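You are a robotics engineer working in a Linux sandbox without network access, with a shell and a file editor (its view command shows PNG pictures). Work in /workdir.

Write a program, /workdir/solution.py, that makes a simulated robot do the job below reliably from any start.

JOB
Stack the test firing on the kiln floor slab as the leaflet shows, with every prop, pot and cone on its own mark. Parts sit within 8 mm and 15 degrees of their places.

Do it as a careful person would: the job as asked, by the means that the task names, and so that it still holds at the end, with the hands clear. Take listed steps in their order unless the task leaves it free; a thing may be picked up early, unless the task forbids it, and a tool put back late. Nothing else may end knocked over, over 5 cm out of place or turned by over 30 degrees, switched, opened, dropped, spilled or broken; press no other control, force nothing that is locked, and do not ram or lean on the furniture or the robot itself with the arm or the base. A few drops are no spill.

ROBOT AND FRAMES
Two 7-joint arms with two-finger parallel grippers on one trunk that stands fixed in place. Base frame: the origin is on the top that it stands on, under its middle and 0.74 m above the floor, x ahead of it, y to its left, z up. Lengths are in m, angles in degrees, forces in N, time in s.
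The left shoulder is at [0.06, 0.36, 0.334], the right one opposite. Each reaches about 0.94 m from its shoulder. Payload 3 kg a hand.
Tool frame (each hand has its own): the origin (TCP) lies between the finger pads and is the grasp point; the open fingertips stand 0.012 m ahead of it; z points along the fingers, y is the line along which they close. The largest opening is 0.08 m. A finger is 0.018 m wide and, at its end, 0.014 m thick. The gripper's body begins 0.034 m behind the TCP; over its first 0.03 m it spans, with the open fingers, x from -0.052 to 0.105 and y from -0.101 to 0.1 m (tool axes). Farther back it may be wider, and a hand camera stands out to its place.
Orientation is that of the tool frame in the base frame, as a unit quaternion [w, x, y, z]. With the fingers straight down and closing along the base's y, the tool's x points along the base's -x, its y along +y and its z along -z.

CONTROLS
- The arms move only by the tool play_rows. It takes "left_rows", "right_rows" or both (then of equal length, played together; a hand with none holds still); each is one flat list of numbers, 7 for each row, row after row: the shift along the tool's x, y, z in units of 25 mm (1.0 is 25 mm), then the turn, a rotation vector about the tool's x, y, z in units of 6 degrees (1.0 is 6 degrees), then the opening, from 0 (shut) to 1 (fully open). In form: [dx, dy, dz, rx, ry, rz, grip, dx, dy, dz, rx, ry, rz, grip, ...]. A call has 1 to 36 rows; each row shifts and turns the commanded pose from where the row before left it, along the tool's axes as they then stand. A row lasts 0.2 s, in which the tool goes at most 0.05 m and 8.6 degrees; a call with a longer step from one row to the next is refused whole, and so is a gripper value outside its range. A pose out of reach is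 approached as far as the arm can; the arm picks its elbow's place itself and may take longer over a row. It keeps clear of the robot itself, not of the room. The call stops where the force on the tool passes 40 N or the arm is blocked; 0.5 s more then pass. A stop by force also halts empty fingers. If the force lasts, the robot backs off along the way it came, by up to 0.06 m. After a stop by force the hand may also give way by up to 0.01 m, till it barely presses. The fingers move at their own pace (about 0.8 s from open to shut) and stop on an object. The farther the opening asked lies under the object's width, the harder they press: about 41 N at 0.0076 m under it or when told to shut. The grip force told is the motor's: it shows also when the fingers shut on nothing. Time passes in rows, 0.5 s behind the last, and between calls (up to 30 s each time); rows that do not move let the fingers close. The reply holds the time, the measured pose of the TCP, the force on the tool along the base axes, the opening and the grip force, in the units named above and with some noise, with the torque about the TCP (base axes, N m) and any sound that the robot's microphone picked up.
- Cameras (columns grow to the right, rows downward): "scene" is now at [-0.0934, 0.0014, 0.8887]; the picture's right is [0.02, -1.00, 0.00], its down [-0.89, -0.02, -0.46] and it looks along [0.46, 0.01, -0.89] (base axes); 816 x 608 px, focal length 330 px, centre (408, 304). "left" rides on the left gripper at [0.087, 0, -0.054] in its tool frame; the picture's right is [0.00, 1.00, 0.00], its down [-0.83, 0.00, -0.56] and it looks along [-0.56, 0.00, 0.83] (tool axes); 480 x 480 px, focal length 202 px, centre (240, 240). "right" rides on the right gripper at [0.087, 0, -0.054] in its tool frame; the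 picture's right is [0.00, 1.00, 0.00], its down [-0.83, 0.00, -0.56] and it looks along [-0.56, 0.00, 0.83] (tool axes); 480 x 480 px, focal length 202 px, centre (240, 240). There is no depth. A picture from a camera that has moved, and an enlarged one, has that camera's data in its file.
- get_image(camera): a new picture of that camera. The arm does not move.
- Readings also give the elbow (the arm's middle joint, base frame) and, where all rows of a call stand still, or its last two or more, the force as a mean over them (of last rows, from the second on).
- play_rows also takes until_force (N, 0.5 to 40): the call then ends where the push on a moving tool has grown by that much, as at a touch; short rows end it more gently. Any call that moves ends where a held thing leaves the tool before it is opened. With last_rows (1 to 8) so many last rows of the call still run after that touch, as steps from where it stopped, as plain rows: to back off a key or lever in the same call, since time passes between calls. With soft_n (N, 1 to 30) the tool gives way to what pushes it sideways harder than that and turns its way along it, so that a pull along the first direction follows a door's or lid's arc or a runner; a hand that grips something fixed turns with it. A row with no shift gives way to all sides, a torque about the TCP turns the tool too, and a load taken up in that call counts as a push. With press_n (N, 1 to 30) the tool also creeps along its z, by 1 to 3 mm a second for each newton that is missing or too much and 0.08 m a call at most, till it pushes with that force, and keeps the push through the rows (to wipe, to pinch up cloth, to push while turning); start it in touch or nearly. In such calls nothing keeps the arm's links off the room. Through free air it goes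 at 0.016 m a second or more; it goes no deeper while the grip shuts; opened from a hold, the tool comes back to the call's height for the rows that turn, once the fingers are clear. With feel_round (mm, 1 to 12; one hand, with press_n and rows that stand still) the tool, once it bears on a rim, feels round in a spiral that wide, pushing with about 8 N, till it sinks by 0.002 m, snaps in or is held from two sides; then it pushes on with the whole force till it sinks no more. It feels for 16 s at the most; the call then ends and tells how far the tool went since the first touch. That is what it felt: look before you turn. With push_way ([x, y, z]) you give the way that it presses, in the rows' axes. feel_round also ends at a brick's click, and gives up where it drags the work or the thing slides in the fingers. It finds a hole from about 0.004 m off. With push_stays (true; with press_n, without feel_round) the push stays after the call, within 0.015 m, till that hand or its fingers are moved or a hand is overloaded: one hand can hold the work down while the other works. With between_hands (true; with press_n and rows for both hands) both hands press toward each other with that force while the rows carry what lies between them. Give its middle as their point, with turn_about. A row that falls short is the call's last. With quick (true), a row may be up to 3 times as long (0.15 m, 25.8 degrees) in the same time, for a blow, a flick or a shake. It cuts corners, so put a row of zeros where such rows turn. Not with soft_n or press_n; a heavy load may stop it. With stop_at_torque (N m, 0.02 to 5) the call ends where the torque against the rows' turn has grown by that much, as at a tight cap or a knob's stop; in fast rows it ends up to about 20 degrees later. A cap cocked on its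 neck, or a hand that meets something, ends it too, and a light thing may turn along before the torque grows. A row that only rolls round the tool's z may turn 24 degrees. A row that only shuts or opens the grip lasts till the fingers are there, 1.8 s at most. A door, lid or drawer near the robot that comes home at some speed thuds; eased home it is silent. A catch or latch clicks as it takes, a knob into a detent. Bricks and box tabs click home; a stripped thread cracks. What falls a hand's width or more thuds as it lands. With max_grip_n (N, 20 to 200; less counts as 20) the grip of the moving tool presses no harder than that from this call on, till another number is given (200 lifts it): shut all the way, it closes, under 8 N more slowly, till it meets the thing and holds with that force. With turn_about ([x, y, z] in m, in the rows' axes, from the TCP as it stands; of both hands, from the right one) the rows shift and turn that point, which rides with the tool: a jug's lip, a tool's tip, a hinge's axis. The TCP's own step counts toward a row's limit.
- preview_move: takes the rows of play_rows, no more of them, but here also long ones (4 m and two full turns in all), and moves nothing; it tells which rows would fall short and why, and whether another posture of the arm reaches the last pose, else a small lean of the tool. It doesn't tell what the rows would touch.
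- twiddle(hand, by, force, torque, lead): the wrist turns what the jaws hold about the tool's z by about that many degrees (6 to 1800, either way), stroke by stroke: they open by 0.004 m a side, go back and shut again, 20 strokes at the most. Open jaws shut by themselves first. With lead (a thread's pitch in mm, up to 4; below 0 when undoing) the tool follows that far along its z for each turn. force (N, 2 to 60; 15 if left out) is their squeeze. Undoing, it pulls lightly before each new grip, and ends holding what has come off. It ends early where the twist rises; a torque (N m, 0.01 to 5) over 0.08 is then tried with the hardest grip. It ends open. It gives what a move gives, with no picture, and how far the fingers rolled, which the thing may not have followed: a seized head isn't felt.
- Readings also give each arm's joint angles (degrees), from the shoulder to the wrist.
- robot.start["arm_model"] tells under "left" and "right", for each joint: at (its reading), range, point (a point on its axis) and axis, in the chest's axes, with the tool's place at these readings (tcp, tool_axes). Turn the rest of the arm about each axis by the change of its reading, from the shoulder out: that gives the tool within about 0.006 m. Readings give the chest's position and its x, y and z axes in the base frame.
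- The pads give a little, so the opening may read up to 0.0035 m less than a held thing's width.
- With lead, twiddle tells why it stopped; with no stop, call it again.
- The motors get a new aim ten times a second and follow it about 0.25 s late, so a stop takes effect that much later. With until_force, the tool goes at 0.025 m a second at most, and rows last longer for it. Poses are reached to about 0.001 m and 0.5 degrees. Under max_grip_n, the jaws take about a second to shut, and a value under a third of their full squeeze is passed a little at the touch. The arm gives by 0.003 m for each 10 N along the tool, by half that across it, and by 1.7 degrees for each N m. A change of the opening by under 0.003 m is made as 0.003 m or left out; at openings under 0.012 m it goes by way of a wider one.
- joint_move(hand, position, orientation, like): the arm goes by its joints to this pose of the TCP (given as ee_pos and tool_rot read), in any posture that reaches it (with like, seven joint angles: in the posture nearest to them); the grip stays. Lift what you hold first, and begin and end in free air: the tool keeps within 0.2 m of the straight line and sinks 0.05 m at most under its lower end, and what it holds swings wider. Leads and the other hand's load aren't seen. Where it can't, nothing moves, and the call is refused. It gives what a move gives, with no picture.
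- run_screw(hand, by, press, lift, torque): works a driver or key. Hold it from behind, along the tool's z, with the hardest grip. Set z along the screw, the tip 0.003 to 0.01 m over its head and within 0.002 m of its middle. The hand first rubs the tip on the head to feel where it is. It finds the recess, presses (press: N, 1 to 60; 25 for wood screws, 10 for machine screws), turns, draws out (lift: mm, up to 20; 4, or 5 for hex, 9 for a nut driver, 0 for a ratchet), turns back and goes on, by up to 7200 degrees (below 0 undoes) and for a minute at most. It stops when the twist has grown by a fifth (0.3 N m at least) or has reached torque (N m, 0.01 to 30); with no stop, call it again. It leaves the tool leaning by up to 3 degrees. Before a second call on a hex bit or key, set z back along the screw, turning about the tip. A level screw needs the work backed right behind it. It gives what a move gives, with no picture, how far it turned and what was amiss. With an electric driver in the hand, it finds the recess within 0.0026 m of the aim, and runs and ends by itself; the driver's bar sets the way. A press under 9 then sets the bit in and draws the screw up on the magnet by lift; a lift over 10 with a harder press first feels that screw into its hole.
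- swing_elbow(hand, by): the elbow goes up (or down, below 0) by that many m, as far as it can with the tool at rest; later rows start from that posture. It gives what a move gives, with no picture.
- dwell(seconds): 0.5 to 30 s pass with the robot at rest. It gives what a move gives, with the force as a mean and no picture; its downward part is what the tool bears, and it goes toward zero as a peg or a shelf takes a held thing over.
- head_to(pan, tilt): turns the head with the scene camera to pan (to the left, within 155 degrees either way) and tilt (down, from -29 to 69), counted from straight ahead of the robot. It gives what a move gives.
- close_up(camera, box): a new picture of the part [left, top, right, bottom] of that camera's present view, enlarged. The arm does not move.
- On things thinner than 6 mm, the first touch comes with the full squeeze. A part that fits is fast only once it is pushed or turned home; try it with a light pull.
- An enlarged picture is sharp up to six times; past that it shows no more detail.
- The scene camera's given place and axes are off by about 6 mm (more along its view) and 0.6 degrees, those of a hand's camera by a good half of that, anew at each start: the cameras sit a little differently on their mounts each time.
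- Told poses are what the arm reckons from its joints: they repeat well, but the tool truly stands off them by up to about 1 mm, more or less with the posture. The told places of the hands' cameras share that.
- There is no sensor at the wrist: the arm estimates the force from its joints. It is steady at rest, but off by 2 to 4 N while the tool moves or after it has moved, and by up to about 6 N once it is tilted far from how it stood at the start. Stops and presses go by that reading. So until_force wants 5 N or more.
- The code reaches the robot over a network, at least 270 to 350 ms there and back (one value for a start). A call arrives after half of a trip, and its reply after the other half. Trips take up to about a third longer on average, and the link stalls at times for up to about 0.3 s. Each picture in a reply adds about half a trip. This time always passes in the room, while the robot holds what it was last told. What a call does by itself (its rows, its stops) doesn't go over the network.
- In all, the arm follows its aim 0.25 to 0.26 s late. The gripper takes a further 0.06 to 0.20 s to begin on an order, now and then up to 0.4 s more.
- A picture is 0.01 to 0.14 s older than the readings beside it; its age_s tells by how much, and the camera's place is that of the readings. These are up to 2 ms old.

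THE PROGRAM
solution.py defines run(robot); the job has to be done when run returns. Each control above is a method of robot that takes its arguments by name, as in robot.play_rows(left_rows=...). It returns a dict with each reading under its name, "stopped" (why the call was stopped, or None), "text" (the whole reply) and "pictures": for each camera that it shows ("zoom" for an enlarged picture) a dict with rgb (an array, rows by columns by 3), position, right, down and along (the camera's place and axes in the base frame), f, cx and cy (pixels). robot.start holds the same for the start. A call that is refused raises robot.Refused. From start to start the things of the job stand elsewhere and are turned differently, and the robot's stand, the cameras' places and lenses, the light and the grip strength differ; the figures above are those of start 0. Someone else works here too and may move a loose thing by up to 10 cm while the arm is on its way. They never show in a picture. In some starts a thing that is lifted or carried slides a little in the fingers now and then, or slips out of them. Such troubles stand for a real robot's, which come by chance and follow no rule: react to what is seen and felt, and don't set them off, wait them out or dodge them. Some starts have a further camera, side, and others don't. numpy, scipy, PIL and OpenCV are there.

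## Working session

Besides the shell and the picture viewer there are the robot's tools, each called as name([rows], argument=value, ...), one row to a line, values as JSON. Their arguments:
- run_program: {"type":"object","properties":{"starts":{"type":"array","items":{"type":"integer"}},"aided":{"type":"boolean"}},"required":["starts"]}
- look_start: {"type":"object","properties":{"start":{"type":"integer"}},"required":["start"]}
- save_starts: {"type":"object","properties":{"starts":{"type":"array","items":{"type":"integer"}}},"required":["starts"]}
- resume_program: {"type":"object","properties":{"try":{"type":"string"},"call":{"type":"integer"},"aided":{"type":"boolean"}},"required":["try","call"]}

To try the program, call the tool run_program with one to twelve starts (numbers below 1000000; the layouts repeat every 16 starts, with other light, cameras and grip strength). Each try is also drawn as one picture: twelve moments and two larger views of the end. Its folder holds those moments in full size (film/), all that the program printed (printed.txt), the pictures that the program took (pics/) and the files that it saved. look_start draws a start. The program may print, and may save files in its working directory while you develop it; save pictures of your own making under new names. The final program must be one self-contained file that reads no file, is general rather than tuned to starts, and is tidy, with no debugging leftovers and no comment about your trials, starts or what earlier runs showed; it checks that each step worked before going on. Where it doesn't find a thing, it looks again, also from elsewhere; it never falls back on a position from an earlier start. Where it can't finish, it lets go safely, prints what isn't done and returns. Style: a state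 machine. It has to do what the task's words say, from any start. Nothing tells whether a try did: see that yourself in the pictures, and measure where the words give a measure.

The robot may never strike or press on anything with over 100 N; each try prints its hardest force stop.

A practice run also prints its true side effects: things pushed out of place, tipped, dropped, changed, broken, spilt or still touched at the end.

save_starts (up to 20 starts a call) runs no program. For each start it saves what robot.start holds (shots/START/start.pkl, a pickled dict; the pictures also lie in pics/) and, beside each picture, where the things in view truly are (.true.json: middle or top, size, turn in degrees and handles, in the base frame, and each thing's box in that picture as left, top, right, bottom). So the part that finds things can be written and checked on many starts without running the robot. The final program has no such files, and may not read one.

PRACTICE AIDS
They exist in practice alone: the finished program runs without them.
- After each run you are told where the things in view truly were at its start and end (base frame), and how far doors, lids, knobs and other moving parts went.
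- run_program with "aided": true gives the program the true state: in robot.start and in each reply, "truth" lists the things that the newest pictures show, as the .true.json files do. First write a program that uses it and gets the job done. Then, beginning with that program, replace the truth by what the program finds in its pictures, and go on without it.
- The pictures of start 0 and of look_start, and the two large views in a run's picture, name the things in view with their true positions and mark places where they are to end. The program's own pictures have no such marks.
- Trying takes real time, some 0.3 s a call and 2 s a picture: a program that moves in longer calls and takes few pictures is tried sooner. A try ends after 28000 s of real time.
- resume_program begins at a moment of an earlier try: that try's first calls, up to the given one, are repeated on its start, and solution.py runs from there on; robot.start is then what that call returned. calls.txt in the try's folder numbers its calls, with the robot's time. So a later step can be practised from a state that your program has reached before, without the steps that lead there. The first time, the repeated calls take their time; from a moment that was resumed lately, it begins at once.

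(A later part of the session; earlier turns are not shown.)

```bash
cd /workdir && cat src/6_job.py src/7_dev.py
```

```text
# ---------------------------------------------------------------- the job

# Where the left hand surveys from; the right hand's places are mirrored. Each further search takes the next pair.
STATIONS = [(PARKING, (0.535, 0.15, 0.42)), ((0.4, 0.38, 0.4), (0.37, 0.05, 0.38)), ((0.66, 0.36, 0.37), (0.65, 0.08, 0.36))]
EMPTY = 2 * MM
MOST_SETBACKS = 14
MOST_SEARCHES = 2 * len(STATIONS)
MOST_STEPS = 400


class State(Enum):
    RISE = auto()
    SURVEY = auto()
    CALIBRATE = auto()
    TAKE_STOCK = auto()
    CHOOSE = auto()
    APPROACH = auto()
    GRASP = auto()
    CARRY = auto()
    SET_DOWN = auto()
    CHECK = auto()
    INSPECT = auto()
    RECOVER = auto()
    FINISH = auto()
    DONE = auto()


class Job:
    """The state machine. Each state is the method of its name, which returns the next state."""

    def __init__(self, robot):
        link = Link(robot)
        self.arms = [Arm(link, "left"), Arm(link, "right")]
        self.table = Table()
        self.planner = Planner(self.table, self.arms)
        self.views = []
        self.calibrated = False
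        self.transfer = None
        self.origin = None      # where the thing in the hand was taken from; None while the hands are empty
        self.inspected = MARKS  # the marks that were open at the last inspection; None after a setback
        self.unfound, self.redone = [], []
        self.searches = self.setbacks = 0

    def run(self):
        state, steps = State.RISE, 0
        while state is not State.DONE:
            steps += 1
            if steps > MOST_STEPS or self.setbacks > MOST_SETBACKS:
                state = State.FINISH
            enter(self, state)  #D
            try:
                state = getattr(self, state.name.lower())()
            except Setback as setback:
                print(f"Setback: {setback}")
                note("SETBACK", setback)  #D
                self.setbacks += 1
                state = State.RECOVER

    # ---- states

    def rise(self):
        """Lifts the hands above anything that may stand on the table."""
        for arm in self.arms:
            arm.move(shifted(arm.tool, (PARKING[2] - arm.tool[2, 3]) * Z), 0.025)
        return State.SURVEY

    def survey(self):
        """Takes views of the whole table, and finds in them what the arms must keep clear of."""
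        self.views = []
        for arm in sorted(self.arms, key=lambda arm: arm.tool[2, 3]):
            for station in STATIONS[self.searches % len(STATIONS)][::-1]:
                self.travel(arm, arm.station(station))
                self.views.append(arm.overview())
        if self.calibrated:
            return State.TAKE_STOCK
        if self.table.seek(self.table.slab, self.views, WORKSPACE) and self.table.find_leaflet(self.views):
            return State.CALIBRATE
        self.searches += 1
        return State.SURVEY if self.searches < MOST_SEARCHES else State.FINISH

    def calibrate(self):
        """Finds how each hand's camera sits, from near and far views of the slab's rings."""
        table, slab = self.table, self.table.slab
        for arm in self.arms:
            views = []
            for yaw, pitch in ((-70, 0), (0, 20), (70, 0)):
                self.travel(arm, self.planner.vantage(arm, slab.pose, yaw, pitch, 0.235))
                views.append(arm.look(padded(slab.skin, 0.012)))
            frame = calibrate(views + [view for view in self.views if view.camera is arm.camera], slab.pose)
            if frame is None:
                raise Setback(f"the {arm.name} camera's views of the slab disagree")
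            slab.put(frame)
        self.views = [view.renewed() for view in self.views]
        table.find_leaflet(self.views)
        table.find_cloth(self.views)
        self.calibrated = True
        return State.TAKE_STOCK

    def take_stock(self):
        """Finds the parts; while one is missing, it is looked for from the other stations."""
        self.table.take_stock(self.views, everywhere=self.searches > 0)
        self.views, self.unfound = [], self.table.missing()
        self.searches = self.searches + 1 if self.unfound else 0
        return State.SURVEY if self.searches % len(STATIONS) else State.CHOOSE

    def choose(self):
        """Plans the next transfer for the first of the leaflet's steps that is still open."""
        table, marks = self.table, self.table.open_marks()
        if marks != self.inspected and (not marks or marks[0].kind == "shelf"):
            return State.INSPECT
        if not marks:
            return State.FINISH
        if any(thing not in self.unfound for thing in table.missing()):
            return State.SURVEY
        mark = marks[0]
        if table.slab.pose is None or not table.spares(mark):
            return State.SURVEY if self.searches < MOST_SEARCHES else State.FINISH
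        self.transfer = self.planner.next_transfer(mark)
        note("transfer", self.transfer)  #D
        if self.transfer is None:
            raise Setback(f"no way was found to bring the {NAMES[mark.kind]} to its mark")
        return State.APPROACH

    def approach(self):
        """Brings the open hand over the thing, and checks that all is as planned."""
        table, (arm, thing, grip, grasp) = self.table, self.transfer[:4]
        planned, marks = thing.pose, table.open_marks()
        arm.open(grip.opening)
        self.travel(arm, planned @ grasp @ STAND_OFF)
        if not self.look_over(arm, thing):
            return State.SURVEY
        usable = np.isfinite(self.planner.costs(arm, thing, (thing.pose @ grasp)[None], grip.opening)[0])
        moved = length(apply(planned, thing.shape.skin) - thing.skin).max()
        unchanged = moved < 0.012 and table.missing() == self.unfound and table.open_marks() == marks
        return State.GRASP if usable and unchanged else State.CHOOSE

    def grasp(self):
        """Takes the thing, lifts it, and measures how it sits in the fingers."""
        arm, thing, grip, grasp = self.transfer[:4]
        hover = thing.pose @ grasp @ STAND_OFF
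        if not arm.is_at(hover):
            arm.move(hover)
        if not arm.glide(thing.pose @ grasp, 5 * MM, until_force=10):
            arm.glide(hover)
            raise Setback(f"the hand met something on its way to the {NAMES[thing.kind]}")
        arm.shut(200 if thing is self.table.shelf else 20)
        note("width", arm.width / MM, grip.width / MM)  #D
        if abs(arm.width + 1.5 * MM - grip.width) > min(7 * MM, 0.4 * grip.width):
            self.let_go()
            raise Setback(f"the fingers did not close on the {NAMES[thing.kind]}")
        self.origin = thing.pose
        arm.move(shifted(arm.tool, LIFT * Z), 0.01)
        self.measure_held()
        return State.CARRY

    def carry(self):
        """Brings the thing over its goal, or over a free spot if it can't be left there as it is held."""
        way = self.planner.delivery(self.transfer, self.origin)
        note("delivery", way)  #D
        if way is None:
            raise Setback(f"no way was found to put the {NAMES[self.transfer.thing.kind]} down")
        self.transfer = way
        self.travel(way.arm, shifted(way.goal @ way.grasp, LIFT * Z), way.thing)
        return State.SET_DOWN

    def set_down(self):
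        """Lowers the thing by sight and by touch, and lets go once it is down."""
        arm, thing, mark = self.transfer.arm, self.transfer.thing, self.transfer.mark
        sunk = max(-mark.rise, 0) if mark else 0
        self.measure_held()
        self.measure_goal()
        for nudge in (0, 0, 1.5, -1.5, 3, -3) if sunk else (0, 0, 0):
            if not self.planner.releases(self.transfer, self.transfer.goal[None]):
                arm.move(shifted(arm.tool, LIFT * Z))
                self.measure_held()
                return State.CARRY
            arm.glide(self.release_pose(sunk + 5 * MM), 5 * MM, until_force=8)
            self.measure_held()
            if sunk:
                self.measure_goal()
                arm.glide(self.release_pose(sunk + 2.5 * MM, nudge * MM))
            arm.glide(self.release_pose(0.3 * MM, nudge * MM), 1.5 * MM, until_force=6)
            off = (arm.tool - self.release_pose(0))[:3, 3]
            note("down", off / MM, arm.link.readings[arm.name + "_wrist_force"])  #D
            if length(off[:2]) < 4.5 * MM and off[2] < 3 * MM + sunk / 5:
                self.let_go()
                thing.put(self.transfer.goal)
                return State.CHECK
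        raise Setback(f"the {NAMES[thing.kind]} did not go down on its place")

    def check(self):
        """Measures where the thing has ended; if that is not well within its mark, it is placed once more."""
        arm, thing, mark = self.transfer.arm, self.transfer.thing, self.transfer.mark
        if not self.look_over(arm, thing):
            return State.INSPECT
        if thing in self.table.seated() and mark and not thing.sits_at(self.table.goal(mark), 4 * MM) and thing not in self.redone:
            self.redone.append(thing)
            better = self.planner.plan(thing, mark, detours=0)
            if better:
                self.transfer = better
                return State.APPROACH
        return State.CHOOSE

    def inspect(self):
        """Looks at the stack from two sides: before the shelf covers it, after a setback, and at the end."""
        table, seated = self.table, self.table.seated()
        if seated:
            arm, middle = self.transfer.arm if self.transfer else self.arms[0], shifted(table.slab.pose, 0.06 * Z)
            views = []
            for yaw in (-130, 130):
                self.travel(arm, self.planner.vantage(arm, middle, yaw, -30, 0.25))
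                views.append(arm.look(padded(np.vstack([thing.skin for thing in seated]), 0.01)))
            for thing in seated[::-1]:
                if table.review(table.exposed([thing]), views):
                    table.track(thing, views)
        troubled, self.inspected = self.inspected is None, table.open_marks()
        return State.SURVEY if troubled and self.inspected else State.CHOOSE

    def recover(self):
        """Frees the hands, if possible by putting the held thing back, and then has everything looked at again."""
        if self.origin is not None:
            arm, thing = self.transfer[:2]
            arm.play(np.zeros((5, 6)))
            if arm.width > EMPTY and self.transfer.goal is not self.origin:
                self.transfer = self.transfer._replace(goal=self.origin, mark=None)
                arm.move(shifted(arm.tool, LIFT * Z))
                self.measure_held()
                return State.CARRY
            thing.put(None)
            self.abandon()
        self.inspected = None
        return State.INSPECT

    def finish(self):
        """Clears the hands away and tells what, if anything, is left undone."""
        try:
            if self.origin is not None:
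                self.abandon()
            for arm in sorted(self.arms, key=lambda arm: arm.tool[2, 3]):
                self.travel(arm, arm.station(PARKING))
        except Setback as setback:
            print(f"The hands could not be cleared away: {setback}")
        undone = ", ".join(NAMES[mark.kind] for mark in self.table.open_marks())
        print(f"Not done; not on their marks: {undone}." if undone else "The test firing is stacked.")
        return State.DONE

    # ---- what the states share

    def travel(self, arm, target, held=None):
        """Takes an arm to a pose by a clear way, once the other one is parked."""
        other = self.planner.other(arm)
        for mover, goal, load in ((other, other.station(PARKING), None), (arm, target, held)):
            if not mover.is_at(goal):
                route = self.planner.route(mover, goal, load)
                if not mover.is_at(route.start):
                    mover.move(route.start, 0.025)
                for joints in route.joints:
                    mover.swing_to(joints)
                mover.move(mover.tool if mover.is_at(goal) else goal, 0.025)

    def look_over(self, arm, thing):
        """Measures a thing from close by and checks what stands around it; tells whether it was found."""
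        table, wide = self.table, arm.look(padded(thing.skin, 0.13))
        found = table.track(thing, [arm.look(padded(thing.skin, 0.012)), wide])
        for other in table.review(table.exposed(table.loose(thing)), [wide], within=0.25):
            table.track(other, [arm.look(padded(other.skin, 0.012)), wide])
        return found

    def release_pose(self, above, ahead=0.0):
        return shifted(self.transfer.goal @ self.transfer.grasp, above * Z) @ pose(ahead * X)

    def measure_held(self):
        """Finds the held thing's pose in the hand, where it may have slid."""
        arm, thing, _, grasp = self.transfer[:4]
        if arm.width < EMPTY:
            raise Setback(f"the {NAMES[thing.kind]} slipped out of the fingers")
        thing.put(arm.tool @ inverse(grasp))
        if not self.table.follow(thing, arm.look(padded(thing.skin, 0.01))):
            raise Setback(f"the {NAMES[thing.kind]} is not seen in the hand")
        self.transfer = self.transfer._replace(grasp=inverse(thing.pose) @ arm.tool)

    def measure_goal(self):
        """Finds the mark again from where the hand now stands."""
        table, (arm, thing, _, _, goal, mark) = self.table, self.transfer[:6]
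        if mark:
            support = table.support(mark)
            if not table.realign(support, arm.look(padded(support.skin, 8 * MM))):
                raise Setback(f"the {NAMES[support.kind]} is no longer where it was")
            fresh = table.goal(mark)
            self.transfer = self.transfer._replace(goal=pose(fresh[:3, 3], goal[:3, :3]) if thing.shape.round else fresh)

    def let_go(self):
        arm = self.transfer.arm
        arm.open(max(self.transfer.grip.opening, arm.width + 4 * MM))
        self.origin = None
        arm.move(arm.tool @ STAND_OFF, 0.01)

    def abandon(self):
        """Lowers what the hand still holds till it rests on something, and leaves it there."""
        arm = self.transfer.arm
        if arm.width > EMPTY:
            arm.glide(shifted(arm.tool, (0.014 - arm.tool[2, 3]) * Z), 3 * MM, until_force=7)
            self.let_go()
        self.origin = None


def run(robot):
    Job(robot).run()


import time as _time, pickle as _pickle
_DEV = {"job": None, "log": None, "truth": {}, "calls": 0, "pics": 0, "echo": False}
_KEY = {'slab': 'slab', 'prop': 'prop', 'shelf': 'shelf', 'green': 'green', 'blue': 'blue', 'red': 'red', 'yellow brush': 'yellow', 'holder': 'holder', 'pink': 'pink', 'white': 'white', 'teal': 'teal'}


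def _fmt(a):
    if isinstance(a, Sighting):
        return f"<{_fmt(a.pose)} e{a.edges:.2f} c{a.colour:.2f} s{a.seen:.2f}>"
    if isinstance(a, Transfer):
        return f"<{a.arm.name} {a.thing.kind} cost {a.cost:.1f} pitch {a.pitch} at {_fmt(a.grip.point / MM)} open {a.grip.opening / MM:.0f} goal {_fmt(a.goal)} {'MARK' if a.mark else 'spot'}>"
    if isinstance(a, np.ndarray) and a.shape == (4, 4):
        t = angle(a[:3, 2], Z)
        return f"({a[0, 3] / MM:.1f} {a[1, 3] / MM:.1f} {a[2, 3] / MM:.1f} yaw{heading(a[:3, 0]):.0f} tilt{t:.1f}" + (f"@{heading(a[:3, 2]):.0f})" if t > 3 else ")")
    if isinstance(a, (np.ndarray, list)):
        return "[" + " ".join(f"{x:.1f}" for x in np.ravel(a)) + "]"
    if isinstance(a, (float, np.floating)):
        return f"{a:.2f}"
    return str(a)


def note(*a):
    line = f"{_DEV['job'] and round(_DEV['job'].arms[0].link.readings['t'])} c{_DEV['calls']} p{_DEV['pics']} " + " ".join(map(_fmt, a))
    if _DEV["echo"]:
        print(line)
    elif _DEV["job"]:
        _DEV["log"] = _DEV["log"] or open("log.txt", "w")
        print(line, file=_DEV["log"], flush=True)


def enter(job, state):
    _DEV["job"] = job
    note("==", state.name)
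    if job.arms[0].link.readings["t"] > 1400 or job.setbacks > 6:
        job.setbacks = 99
    if state.name in ("CHOOSE", "RECOVER", "TAKE_STOCK", "CARRY"):
        t = job.table
        _DEV.setdefault("states", []).append(dict(call=_DEV["calls"], state=state.name, poses=[(x.kind, x.pose) for x in (t.slab, *t.parts, *t.boards)],
            fixed=[o and (o.solid.corners, o.skin, o.margin) for o in (t.leaflet, t.cloth, None)], home=t.shelf_home,
            cams=[dict(vars(a.camera)) for a in job.arms], readings={k: v for k, v in job.arms[0].link.readings.items() if k not in ("pictures",)}))
        _pickle.dump(_DEV["states"], open("states.pkl", "wb"))


def error(thing, frame):
    if frame is None or not _DEV["truth"]:
        return ""
    c = [t for t in _DEV["truth"] if next((v for k, v in _KEY.items() if k in t["name"]), None) == thing.kind]
    if not c:
        return "ERR ?"
    t = min(c, key=lambda t: length(frame[:3, 3] - t["centre"]))
    return f"ERR{_fmt((frame[:3, 3] - t['centre']) / MM)} tilt {t.get('tilt', 0)}"


_call = Link.call


def _logged(self, control, **arguments):
    _DEV["calls"] += 1
    reply = _call(self, control, **arguments)
    if control == "close_up":
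        _DEV["pics"] += 1
        _DEV.setdefault("widths", {})[_DEV["pics"]] = self.readings[arguments["camera"] + "_width"]
    if reply.get("truth"):
        names = {t["name"] for t in reply["truth"]}
        _DEV["truth"] = list(reply["truth"]) + [t for t in _DEV["truth"] if t["name"] not in names or "prop" in t["name"]][:60]
    return reply


Link.call = _logged
```

```bash
cd /workdir && cat src/3_table.py; cat dev/lib.py
```

```text
# ---------------------------------------------------------------- the table's contents

LEAFLET_LEAN = 61
BATTEN_TOP = 0.029
PARTS = ["shelf", "holder", "blue", "green", "red", "yellow", "teal", "pink", "white", "prop", "prop", "prop"]
NAMES = {"slab": "slab", "shelf": "shelf", "holder": "cone holder", "prop": "prop", "blue": "blue beaker", "green": "green vase",
         "red": "red pot", "yellow": "yellow jar", **{colour: colour + " cone" for colour, _ in CONE_HOLES}}
WORKSPACE = Solid(grid((0.0, 0.85), (-0.7, 0.7), (0, 1)))

# An obstacle with a margin below zero is soft, and may be brushed where there is no other way.
Obstacle = namedtuple("Obstacle", "solid skin margin")
Mark = namedtuple("Mark", "kind support x y rise")

# The leaflet's steps, in order.
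MARKS = [*(Mark(kind, "slab", x * MM, y * MM, 0) for kind, x, y, _ in SLAB_RINGS),
         Mark("shelf", "slab", 0, 0, SHAPES["prop"].height),
         Mark("holder", "shelf", HOLDER_MARK * MM, 0, 0),
         *(Mark(kind, "holder", 0, y * MM, 1.5 * MM - HOLE_DEPTH) for kind, y in CONE_HOLES),
         *(Mark(kind, "shelf", x * MM, y * MM, 0) for kind, x, y, _ in SHELF_RINGS)]


def worth(sighting):
    return sighting.edges * min(sighting.colour / 0.8, 1) * min(sighting.seen / 0.35, 1)


def best_of(sightings):
    return max(sightings, key=worth, default=Sighting(None, 0.0, 0.0, 0.0))


def near(frame, reach):
    """The area within reach of a pose."""
    return Solid(padded(frame[None, :3, 3], reach))


def overlap(a, b, margin):
    return a.solid.covers(b.skin, margin).any() or b.solid.covers(a.skin, margin).any()


def rest_rotations(kind):
    """The ways that a part can rest, each at all headings; the proper one comes first."""
    shape = SHAPES[kind]
    if kind in ("slab", "shelf"):
        return [turn(Z, np.arange(0, 360, 8))]
    headings = turn(Z, np.arange(0, 180 if kind == "prop" else 360, 20 if shape.round else 10))
    if kind == "holder":
        return [headings @ tipped for tipped in (np.eye(3), *turn(Y, [90, -90, 180]), *turn(X, [90, -90]))]
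    ways = [np.eye(3)[None], headings @ turn(Y, 90 - shape.lean)]
    return ways + ([turn(Y, [180])] if shape.foot > -shape.height / 2 else [])


class Thing:
    """Something on the table. Its pose is None while its place is unknown."""

    def __init__(self, kind, frame=None):
        self.kind, self.shape = kind, SHAPES[kind]
        self.put(frame)

    def put(self, frame):
        self.pose = frame
        if frame is not None:
            self.solid, self.skin = Solid(apply(frame, self.shape.hull)), apply(frame, self.shape.skin)

    def obstacle(self):
        return Obstacle(self.solid, self.skin, 1.5 * MM)

    def tilt(self, frame):
        tilt = angle(frame[:3, 2], Z)
        return min(tilt, 180 - tilt) if self.kind == "prop" else tilt

    def sits_at(self, goal, tolerance=6.5 * MM):
        off = (self.pose - goal)[:3, 3]
        askew = 0 if self.shape.round else angle(self.pose[:3, 0], goal[:3, 0])
        return length(off[:2]) < tolerance and abs(off[2]) < 4 * MM and askew < tolerance / MM and self.tilt(self.pose) < 10


class Table:
    """What is known about the things on the table, and how it is read from pictures."""

    def __init__(self):
        self.slab = Thing("slab")
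        self.parts = [Thing(kind) for kind in PARTS]
        self.shelf, self.holder = self.parts[:2]
        self.boards, self.battens = [], []
        self.leaflet = self.cloth = self.shelf_home = None
        self.vacant = []

    def things(self, *but):
        return [thing for thing in (self.slab, *self.boards, *self.parts) if thing.pose is not None and thing not in but]

    def loose(self, *but):
        return [thing for thing in self.parts if thing.pose is not None and thing not in but]

    def missing(self):
        return [thing for thing in (self.slab, *self.parts) if thing.pose is None]

    def obstacles(self, *but):
        fixed = [self.leaflet, self.cloth, *self.battens]
        return [thing.obstacle() for thing in self.things(*but)] + [one for one in fixed if one]

    def blockers(self, *but):
        return [obstacle.solid for obstacle in self.obstacles(*but)]

    def support(self, mark):
        return getattr(self, mark.support)

    def goal(self, mark):
        support = self.support(mark)
        height = (support.shape.height + SHAPES[mark.kind].height) / 2 + mark.rise
        return levelled(support.pose @ pose([mark.x, mark.y, height]))

    def holder_of(self, mark):
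        """The part that sits on a mark, if any."""
        if self.support(mark).pose is None:
            return None
        return next((part for part in self.loose() if part.kind == mark.kind and part.sits_at(self.goal(mark))), None)

    def open_marks(self):
        return [mark for mark in MARKS if not self.holder_of(mark)]

    def seated(self):
        return list(filter(None, map(self.holder_of, MARKS)))

    def spares(self, mark):
        """The parts that could go on a mark, the nearest first."""
        parts = [part for part in self.loose(*self.seated()) if part.kind == mark.kind]
        return sorted(parts, key=lambda part: distance(part.pose, self.goal(mark)))

    def topmost(self, thing):
        """The thing itself, or the highest of what lies on it."""
        above = [other for other in self.loose(thing)
                 if other.solid.low[2] > thing.solid.low[2] + 2 * MM and overlap(thing, other, -5 * MM)]
        return self.topmost(above[-1]) if above else thing

    def strays(self):
        """The parts that are on or against the slab, but not on their marks."""
        return [part for part in self.loose(*self.seated()) if overlap(self.slab, part, 1 * MM)]

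    def riders(self, support):
        """A support and all that is stacked on it."""
        return [thing for thing in self.things(*self.boards)
                if thing.pose[2, 3] >= support.pose[2, 3] and support.solid.covers(thing.pose[None, :3, 3])[0]]

    def exposed(self, things):
        """Those of the things that aren't seated in the shade under the shelf."""
        covered = [self.holder_of(mark) for mark in MARKS[:len(SLAB_RINGS)] if self.shelf in self.seated()]
        return [thing for thing in things if thing not in covered]

    def level(self, points, *but):
        """The height of the highest flat support under each point."""
        flats = [(thing.solid, thing.pose[2, 3] + thing.shape.height / 2 - HOLE_DEPTH * (thing is self.holder))
                 for thing in self.things(*but) if not thing.shape.round and thing.tilt(thing.pose) < 3]
        if self.shelf in but and self.battens:
            flats.append((near(self.shelf_home, 0.06), BATTEN_TOP))
            flats += [(near(self.slab.pose, 0.06), part.solid.high[2]) for part in self.seated() if part.kind == "prop"]
        levels = np.zeros(len(points))
        for solid, top in flats:
            levels = np.maximum(levels, top * (solid.covers(points) & (points[:, 2] > top - 0.012)))
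        return levels

    def places(self, area, gap, *but):
        points = grid(spaced(area.low[0], area.high[0], gap), spaced(area.low[1], area.high[1], gap), [1.0])
        points = points[area.covers(points, 1 * MM)]
        return np.c_[points[:, :2], self.level(points, *but)]

    def settle(self, thing, start, view, reach):
        """Fits a thing near a pose, resting on its support unless the picture says otherwise."""
        shape, blockers = thing.shape, self.blockers(thing)
        free = best_of(fit(shape, start, [view], TIPPING, blockers, share * reach) for share in (1, 0.5))
        for frame in [levelled(free.pose)] * int(thing.tilt(free.pose) < 12) + [free.pose]:
            points = apply(frame, shape.skin)
            gap = (points[:, 2] - self.level(points - 3 * MM * unit((points - frame[:3, 3]) * [1, 1, 0]), thing)).min()
            ray = frame[:3, 3] - view.eye
            rested = shifted(frame, -ray * gap / min(ray[2], -0.02) * (abs(gap) < 0.012))
            resting = fit(shape, rested, [view], SLIDING, blockers, 2 * MM)
            if worth(resting) > worth(free) - 0.08:
                return resting
        return free

    def examine(self, thing, start, views, reach=5 * MM):
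        """Fits a thing in each of the two views that show it best; both must bear it out."""
        skin, blockers = apply(start, thing.shape.skin), self.blockers(thing)
        shares = {view: view.shows(skin, blockers).mean() for view in views}
        showing = sorted((view for view in views if shares[view] > 0.25),
                         key=lambda view: length(view.eye - start[:3, 3]) / view.focal / shares[view])
        sightings = [self.settle(thing, start, view, reach) for view in showing[:2]]
        if not any(one.seen for one in sightings):
            return Sighting(start, 0.0, 0.0, 0.0)
        edges, colour = np.average([one[1:3] for one in sightings], 0, [one.seen ** 2 for one in sightings])
        return best_of(sightings)._replace(edges=edges, colour=colour)

    def vacancies(self, thing, frame):
        """How often a thing of this kind was looked for at a place in vain."""
        return sum(kind == thing.kind and distance(frame, place) < 0.02 for kind, place in self.vacant)

    def possible(self, thing, frame):
        """Whether a pose is neither inside something else nor a place twice seen to be vacant."""
        solids = [other.solid for other in self.things(thing)] + ([self.leaflet.solid] if self.leaflet else [])
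        return all(solid.gap(frame[:3, 3]) > 1 * MM for solid in solids) and self.vacancies(thing, frame) < 2

    def seek(self, thing, views, area):
        """Searches an area for a thing, standing or fallen, and notes where it is."""
        step = 8 * MM if thing.shape.radius > 0.06 else 3 * MM
        places, blockers = self.places(area, step, thing), self.blockers(thing)
        best, best_rank = None, 0.0
        for way, rotations in enumerate(rest_rotations(thing.kind)):
            for lead in scan(thing.shape, rotations, places, views, step, blockers):
                sighting = self.examine(thing, lead, views, 1.7 * step)
                merit = worth(sighting) - 0.12 * (way > 0)
                rank = merit - 0.2 * camouflage(thing.shape, sighting.pose, views)
                if merit > 0.5 and rank > best_rank and self.possible(thing, sighting.pose):
                    best, best_rank = sighting.pose, rank
            if best_rank > (0.7 if thing.kind == "white" else 0.55):
                break
        note("seek", thing.kind, best_rank, best, error(thing, best))  #D
        thing.put(best)
        return best is not None

    def track(self, thing, views):
        """Measures a thing again in close views, and searches them if it has moved; forgets it if it is gone."""
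        last = thing.pose
        sighting = self.examine(thing, last, views)
        if worth(sighting) < 0.7:
            starts = [shifted(last, 5 * MM * way) for way in (X, -X, Y, -Y, Z, -Z)]
            sighting = best_of([sighting] + [self.examine(thing, start, views) for start in starts])
        note("track", thing.kind, sighting, (sighting.pose - last)[:3, 3] / MM, error(thing, sighting.pose))  #D
        if worth(sighting) > (0.55 if distance(sighting.pose, last) > 3 * MM else 0.48):
            # A fallen thing's outline may fit in more ways than one, so all of them are compared.
            if thing.tilt(sighting.pose) < 45 or not self.seek(thing, views, near(sighting.pose, 0.012)):
                thing.put(sighting.pose)
        elif not self.seek(thing, views, near(last, 0.13)):
            self.vacant.append((thing.kind, last))
        return thing.pose is not None

    def follow(self, thing, view):
        """Measures a held thing, taking it to have slid straight down unless the picture says otherwise."""
        shape, blockers = thing.shape, self.blockers(thing)
        axes = turn(Z, heading(view.tool[:3, 1]) - 90)
        sunk = fit(shape, thing.pose, [view], SINKING, blockers, 3 * MM, axes)
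        slender = shape.radius < 0.01
        if sunk.edges < 0.8 or slender:
            sunk = best_of([sunk] + [fit(shape, shifted(thing.pose, -by * MM * Z), [view], SINKING, blockers, 3 * MM, axes)
                                     for by in (-4, 4, 8, 12, 16, 20, 24)])
        starts = [sunk.pose] + [pose(sunk.pose[:3, 3] + axes @ [x, 0, z] * MM, turn(axes[:, 1], tip) @ sunk.pose[:3, :3])
                                for x, z, tip in grid((-4, 4), (-5, 0, 5), (-35, -15, 0, 15, 35)) if sunk.edges < 0.75]
        # A slender thing's lean toward the camera doesn't show in its outline.
        free = best_of(fit(shape, start, [view], FREE, blockers) for start in starts if not slender)
        best = free if worth(free) > worth(sunk) + 0.08 else sunk
        note("follow", thing.kind, best, "FREE" * (best is free), worth(free) - worth(sunk), (best.pose - thing.pose)[:3, 3] @ axes / MM, error(thing, best.pose))  #D
        if worth(best) > 0.4:
            thing.put(best.pose)
        return worth(best) > 0.4

    def review(self, things, views, within=1.0):
        """Of the things that should be in full view from within this distance, those that don't seem to be in their places."""
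        doubtful = []
        for thing in things:
            close = [view for view in views if distance(view.frame, thing.pose) < within]
            sighting = self.examine(thing, thing.pose, close)
            if sighting.seen < 0.7:
                continue
            moved = distance(sighting.pose, thing.pose) > 0.012 * min(distance(view.frame, thing.pose) for view in close)
            if moved or worth(sighting) < 0.6: note("review", thing.kind, sighting, distance(sighting.pose, thing.pose) / MM, "was", error(thing, thing.pose))  #D
            faint = worth(sighting) < (0.55 if moved else 0.42) and not self.vacancies(thing, thing.pose)
            if faint or (moved and worth(sighting) > 0.75):
                doubtful.append(thing)
        return doubtful

    def realign(self, support, view):
        """Corrects a support and what is on it by a new measure; tells whether it may still be in its place."""
        sighting = fit(support.shape, support.pose, [view], SLIDING, self.blockers(support))
        note("realign", support.kind, sighting, (sighting.pose - support.pose)[:3, 3] / MM, error(support, sighting.pose))  #D
        if worth(sighting) > 0.5:
            change = sighting.pose @ inverse(support.pose)
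            for thing in self.riders(support):
                thing.put(change @ thing.pose)
        return (worth(sighting) > 0.35 or sighting.seen < 0.4) and support in (self.slab, *self.seated())

    def find_flat(self, kind, rotations, area, height, views, count=6):
        """Sightings of a large shape that rests at a known height."""
        places = self.places(area, 8 * MM) * [1, 1, 0] + Z * height
        return [fit(SHAPES[kind], lead, views, SLIDING, self.blockers(), 0.012)
                for lead in scan(SHAPES[kind], rotations, places, views, 8 * MM, count=count)]

    def find_leaflet(self, views):
        """The leaflet leans back on its stand and faces the slab."""
        shape = SHAPES["leaflet"]
        rotations = turn(Z, heading(self.slab.pose[:3, 0]) + np.arange(-40, 41, 4)) @ turn(Y, LEAFLET_LEAN)
        known, self.leaflet = self.leaflet, None
        best = best_of(self.find_flat("leaflet", rotations, near(self.slab.pose @ pose(-0.22 * X), 0.15), 0, views))
        note("leaflet", best)  #D
        if worth(best) > 0.3:
            panel = apply(best.pose, shape.hull)
            stand = panel * [1, 1, 0] - 0.06 * unit(best.pose[:3, 2] * [1, 1, 0])
            known = Obstacle(Solid(np.vstack([panel, stand])), apply(best.pose, shape.skin), 8 * MM)
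        self.leaflet = known
        return known is not None

    def find_cloth(self, views):
        """The heap of yellow cloth: what looks like cloth from every side, sloping down to its rim."""
        xs, ys = (spaced(WORKSPACE.low[k], WORKSPACE.high[k], 8 * MM) for k in (0, 1))
        points = grid(xs, ys, np.arange(0.01, 0.115, 0.01))
        yes, no = np.zeros((2, len(points)), bool)
        for view in views:
            index = view.index(points)
            tinted = cv2.morphologyEx(view.mask("cloth").astype(np.uint8), cv2.MORPH_CLOSE, np.ones((9, 9))).ravel()[index] > 0
            yes |= view.clear[index] & tinted
            no |= view.clear[index] & ~tinted & ~self.leaflet.solid.hides(points, view.eye)
        columns = np.cumprod((yes & ~no).reshape(len(xs), len(ys), -1), axis=2).astype(np.uint8)
        wide = cv2.morphologyEx(columns[..., 0], cv2.MORPH_OPEN, cv2.getStructuringElement(cv2.MORPH_ELLIPSE, (9, 9)))
        count, labels = cv2.connectedComponents(wide)
        if count > 1:
            largest = labels == 1 + np.bincount(labels.ravel())[1:].argmax()
            inward = cv2.distanceTransform(largest.astype(np.uint8), cv2.DIST_L2, 5) * 8 * MM
            heap = points[(columns * largest[..., None] * (1.5 * inward[..., None] + 0.01)).ravel() > points[:, 2]]
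            solid = Solid(np.vstack([heap, heap * [1, 1, 0]]))
            self.cloth = Obstacle(solid, solid.corners, -0.025)

    def find_battens(self, views):
        """The shelf is kept on two battens, which it hides."""
        best = best_of(self.examine(self.shelf, one.pose, views)
                       for one in self.find_flat("shelf", rest_rotations("shelf")[0], WORKSPACE, BATTEN_TOP, views, 3))
        note("battens", best)  #D
        if worth(best) > 0.5:
            self.shelf_home = pose([*best.pose[:2, 3], BATTEN_TOP + self.shelf.shape.height / 2], levelled(best.pose)[:3, :3])
            self.shelf.put(self.shelf_home)
            self.battens = [Thing("batten", self.shelf_home @ pose([0, y, -0.014])).obstacle() for y in (-0.03, 0.03)]

    def find_board(self, views, area):
        """A board is told from the table's planks by being lighter than what lies around it."""
        rim = np.vstack([rows[:, :3] for a, b, rows in SHAPES["board"].rims if (a + b)[2] > 0])
        blockers = self.blockers()

        def merit(sighting):
            inside, outside = (apply(sighting.pose, rim * [scale, scale, 1]) for scale in (0.9, 1.12))
            steps = []
            for view in views:
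                brightness = view.features[..., 0].ravel()
                shown = view.shows(inside, blockers) & view.shows(outside, blockers)
                steps += list(brightness[view.index(inside[shown])] - brightness[view.index(outside[shown])])
            apart = all(distance(sighting.pose, board.pose) > 0.19 for board in self.boards)
            return apart * (0.3 + sighting.edges) * np.sum(np.array(steps) > 0.03) / (len(steps) + 10)

        best = max(self.find_flat("board", turn(Z, np.arange(-90, 90, 4)), area, 0, views, 12), key=merit, default=None)
        note("board", best and merit(best), best)  #D
        if best and merit(best) > 0.5:
            self.boards.append(Thing("board", best.pose))

    def take_stock(self, views, everywhere):
        """Brings the places of all things up to date from views of the whole table."""
        for thing in self.review(self.things(*self.boards, *self.seated()), views):
            thing.put(None)
        if self.slab.pose is None and not self.seek(self.slab, views, WORKSPACE):
            return
        if not self.battens:
            self.find_battens(views)
        if self.battens and not self.boards:
            self.find_board(views, near(self.shelf_home, 0.09))
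        if len(self.boards) < 2:
            self.find_board(views, WORKSPACE)
        busy = Solid(padded(np.vstack([solid.corners for solid in self.blockers()]), 0.11))
        for thing in self.missing():
            self.seek(thing, views, WORKSPACE if everywhere else busy)
import pickle,time,sys,glob,os
from sol import *
import sol
from sol import _fmt as fmt, _DEV as DEV
from PIL import Image
np.set_printoptions(suppress=True,precision=2,linewidth=200)
KEY={'slab':'slab','prop':'prop','shelf':'shelf','green':'green','blue':'blue','red':'red','yellow brush':'yellow','holder':'holder','pink':'pink','white':'white','teal':'teal','board':'board','leaflet':'leaflet'}
def truths(T):
    out=[]
    for t in T:
        for k,v in KEY.items():
            if k in t['name']:
                if not any(o[0]==v and length(o[1][:3,3]-t['centre'])<0.005 for o in out):
                    out.append((v,pose(t['centre'],turn(Z,t['yaw']-90)),t.get('tilt',0)))
                break
    return out
def draw(view,items,scale=1,blockers=()):
    im=cv2.resize(np.clip(view.picture['rgb'],0,255).astype(np.uint8),None,fx=scale,fy=scale,interpolation=cv2.INTER_CUBIC)
    for shape,T in items:
        rows,P,n=view.trace(shape,T); ok=view.shows(P,blockers)
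        for u in (view.project(P[ok])+.5)*scale-.5: cv2.circle(im,(int(u[0]*16),int(u[1]*16)),14,(255,0,255),-1,cv2.LINE_AA,4)
    return im
def sheet(ims,cols,out='dev/m.jpg',size=None):
    if size: ims=[cv2.resize(i,(size,size),interpolation=cv2.INTER_AREA) for i in ims]
    ims=list(ims)+[ims[0]*0]*(-len(ims)%cols)
    Image.fromarray(np.vstack([np.hstack(ims[i:i+cols]) for i in range(0,len(ims),cols)])).save(out,quality=90)
def cal_cam(pics,slabT,verbose=False):
    cam=Camera()
    cam.offset=np.median([(told_pose(p)@inverse(CAMERA_ON_TOOL))[:3,3]-t for p,t in pics],axis=0)
    T=calibrate([View(p,cam,0.08) for p,t in pics],slabT); e=0
    if verbose: print(cam.mount[:3,3]*1000,np.degrees(Rotation.from_matrix(cam.mount[:3,:3]).as_rotvec()),(T-slabT)[:3,3]*1000,e*1000,cam.white)
    return cam

def survey(s,cal=True):
    D=pickle.load(open(f'runs/007_start{s}/data.pkl','rb'))
    TT=truths(D['truth']); slab=[t for t in TT if t[0]=='slab'][0][1]
    cams={h:cal_cam([(p,t[0]) for hh,p,t in D['cal'] if hh==h]+[({**p,'rgb':even(p['rgb'])},t[0]) for hh,p,t in D['survey'] if hh==h and cal!=2],slab) if cal else Camera() for h in ('left','right')}
    V=[]
    for h,p,t in sorted(D['survey'],key=lambda x:-x[2][0][1]):
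        r=p['rgb']; V.append(View({**p,'rgb':even(r)},cams[h],0.08))
    return V,TT

def even(r):
    r=r.astype(np.float32)+1; L=np.log(r).mean(2)
    d=[L[:480,479]-L[:480,480],L[480:,479]-L[480:,480],L[479,:480]-L[480,:480],L[479,480:]-L[480,480:]]
    w=np.array([1/(np.percentile(x,80)-np.percentile(x,20)+1e-3) for x in d])**2
    A=np.array([[-1,1,0,0],[0,0,-1,1],[-1,0,1,0],[0,-1,0,1.]])
    g=np.exp(np.linalg.lstsq(A*w[:,None],np.array([np.median(x) for x in d])*w,rcond=1e-9)[0])
    return r*np.kron(g.reshape(2,2),np.ones((480,480)))[...,None].astype(np.float32)
def pack(t):
    return dict(poses=[(x.kind, x.pose) for x in (t.slab, *t.parts, *t.boards)],fixed=[o and (o.solid.corners, o.skin, o.margin) for o in (t.leaflet, t.cloth, None)], home=t.shelf_home)
def unpack(d):
    W=Table()
    for t,(k,T) in zip([W.slab,*W.parts],d['poses']): t.put(T)
    W.boards=[Thing(k,T) for k,T in d['poses'][13:]]
    W.leaflet,W.cloth,W.battens=[o and Obstacle(Solid(o[0]),o[1],o[2]) for o in d['fixed']]; W.shelf_home=d['home']
    W.battens=[Thing("batten", W.shelf_home @ pose([0, y, -0.014])).obstacle() for y in (-0.03, 0.03) if W.shelf_home is not None]
    return W
def table(s):
    f=f'dev/table{s}.pkl'
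    if not os.path.exists(f):
        V,TT=survey(s); W=Table(); W.seek(W.slab,V,WORKSPACE); W.find_leaflet(V); W.find_cloth(V); W.take_stock(V,False)
        pickle.dump(pack(W),open(f,'wb'))
    return unpack(pickle.load(open(f,'rb')))
class Fake:
    def __init__(s,start): s.start=start
def planner(W,readings):
    L=Link(Fake(readings)); arms=[Arm(L,'left'),Arm(L,'right')]; return Planner(W,arms)
def teleport(arm,T):
    R=arm.link.readings; *v,w=Rotation.from_matrix(T[:3,:3]).as_quat()
    R[arm.name+'_ee_pos']=T[:3,3].copy(); R[arm.name+'_tool_rot']=[w,*v]; R[arm.name+'_joint angles']=arm.posture(T)
def crop(v,sh,T,n=60):
    im=draw(v,[(sh,T)],2); u=np.clip(v.project(T[:3,3]),n,v.size-n).astype(int)*2
    return im[u[1]-2*n:u[1]+2*n,u[0]-2*n:u[0]+2*n]

import json
class Run:
    def __init__(s,d):
        s.d=f'runs/{d}'; s.states=pickle.load(open(s.d+'/states.pkl','rb')); s.log=open(s.d+'/log.txt').read().splitlines()
    def pic(s,n):
        f=sorted(glob.glob(f'{s.d}/pics/*_zoom.png'),key=lambda f:int(f.split('/')[-1][:-9]))[n-1]; p=json.load(open(f[:-3]+'json')); p['rgb']=np.array(Image.open(f).convert('RGB')); return p
    def state(s,call): return [x for x in s.states if x['call']<=call][-1]
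    def view(s,n,hand,width):
        c=Camera(); vars(c).update(s.states[-1]['cams'][hand=='right']); return View(s.pic(n),c,width)
    def table(s,call): return unpack(s.state(call))
import re
def parse(l):
    m=re.search(r'<\((\S+) (\S+) (\S+) yaw(\S+) tilt([\d.]+)(?:@(\S+))?\)',l); v=[float(x or 0) for x in m.groups()]
    T=pose(np.array(v[:3])*MM,turn(Z,v[5])@turn(Y,v[4] if m[6] else 0)@turn(Z,v[3]-v[5]))
    e=re.search(r'ERR\[(.*?)\]',l); return T,(e and np.array(e[1].split(),float)*MM)
def events(R,word,kinds=None):
    arm=None
    for l in R.log:
        w=l.split()
        if w[3]=='transfer' and w[4]!='None': arm=w[4][1:]; op=float(w[w.index('open')+1])*MM
        if w[3]=='width': wd=float(w[4])*MM
        if w[3]==word and (kinds is None or w[4] in kinds): yield dict(kind=w[4],arm=arm,call=int(w[1][1:]),p=int(w[2][1:]),open=wd if word in('follow','realign') else op,line=l)
def collect(pattern,word,kinds):
    S=[]
    for d in sorted(glob.glob(f'runs/{pattern}')):
        R=Run(d[5:])
        for e in events(R,word,kinds):
            T,err=parse(e['line'])
            if err is not None and length(err)<.006: S.append({**e,'run':d[5:],'T':shifted(T,-err),'tilt':float(e['line'].split()[-1]),'view':R.view(e['p'],e['arm'],e['open'])})
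    return S
def run_survey(R,first=1):
    V=[]
    for k in range(4):
        p=stitch([R.pic(first+4*k+i) for i in range(4)]); c=Camera(); vars(c).update(R.states[-1]['cams'][p['position'][1]<0]); V.append(View(p,c,.08))
    return V
```

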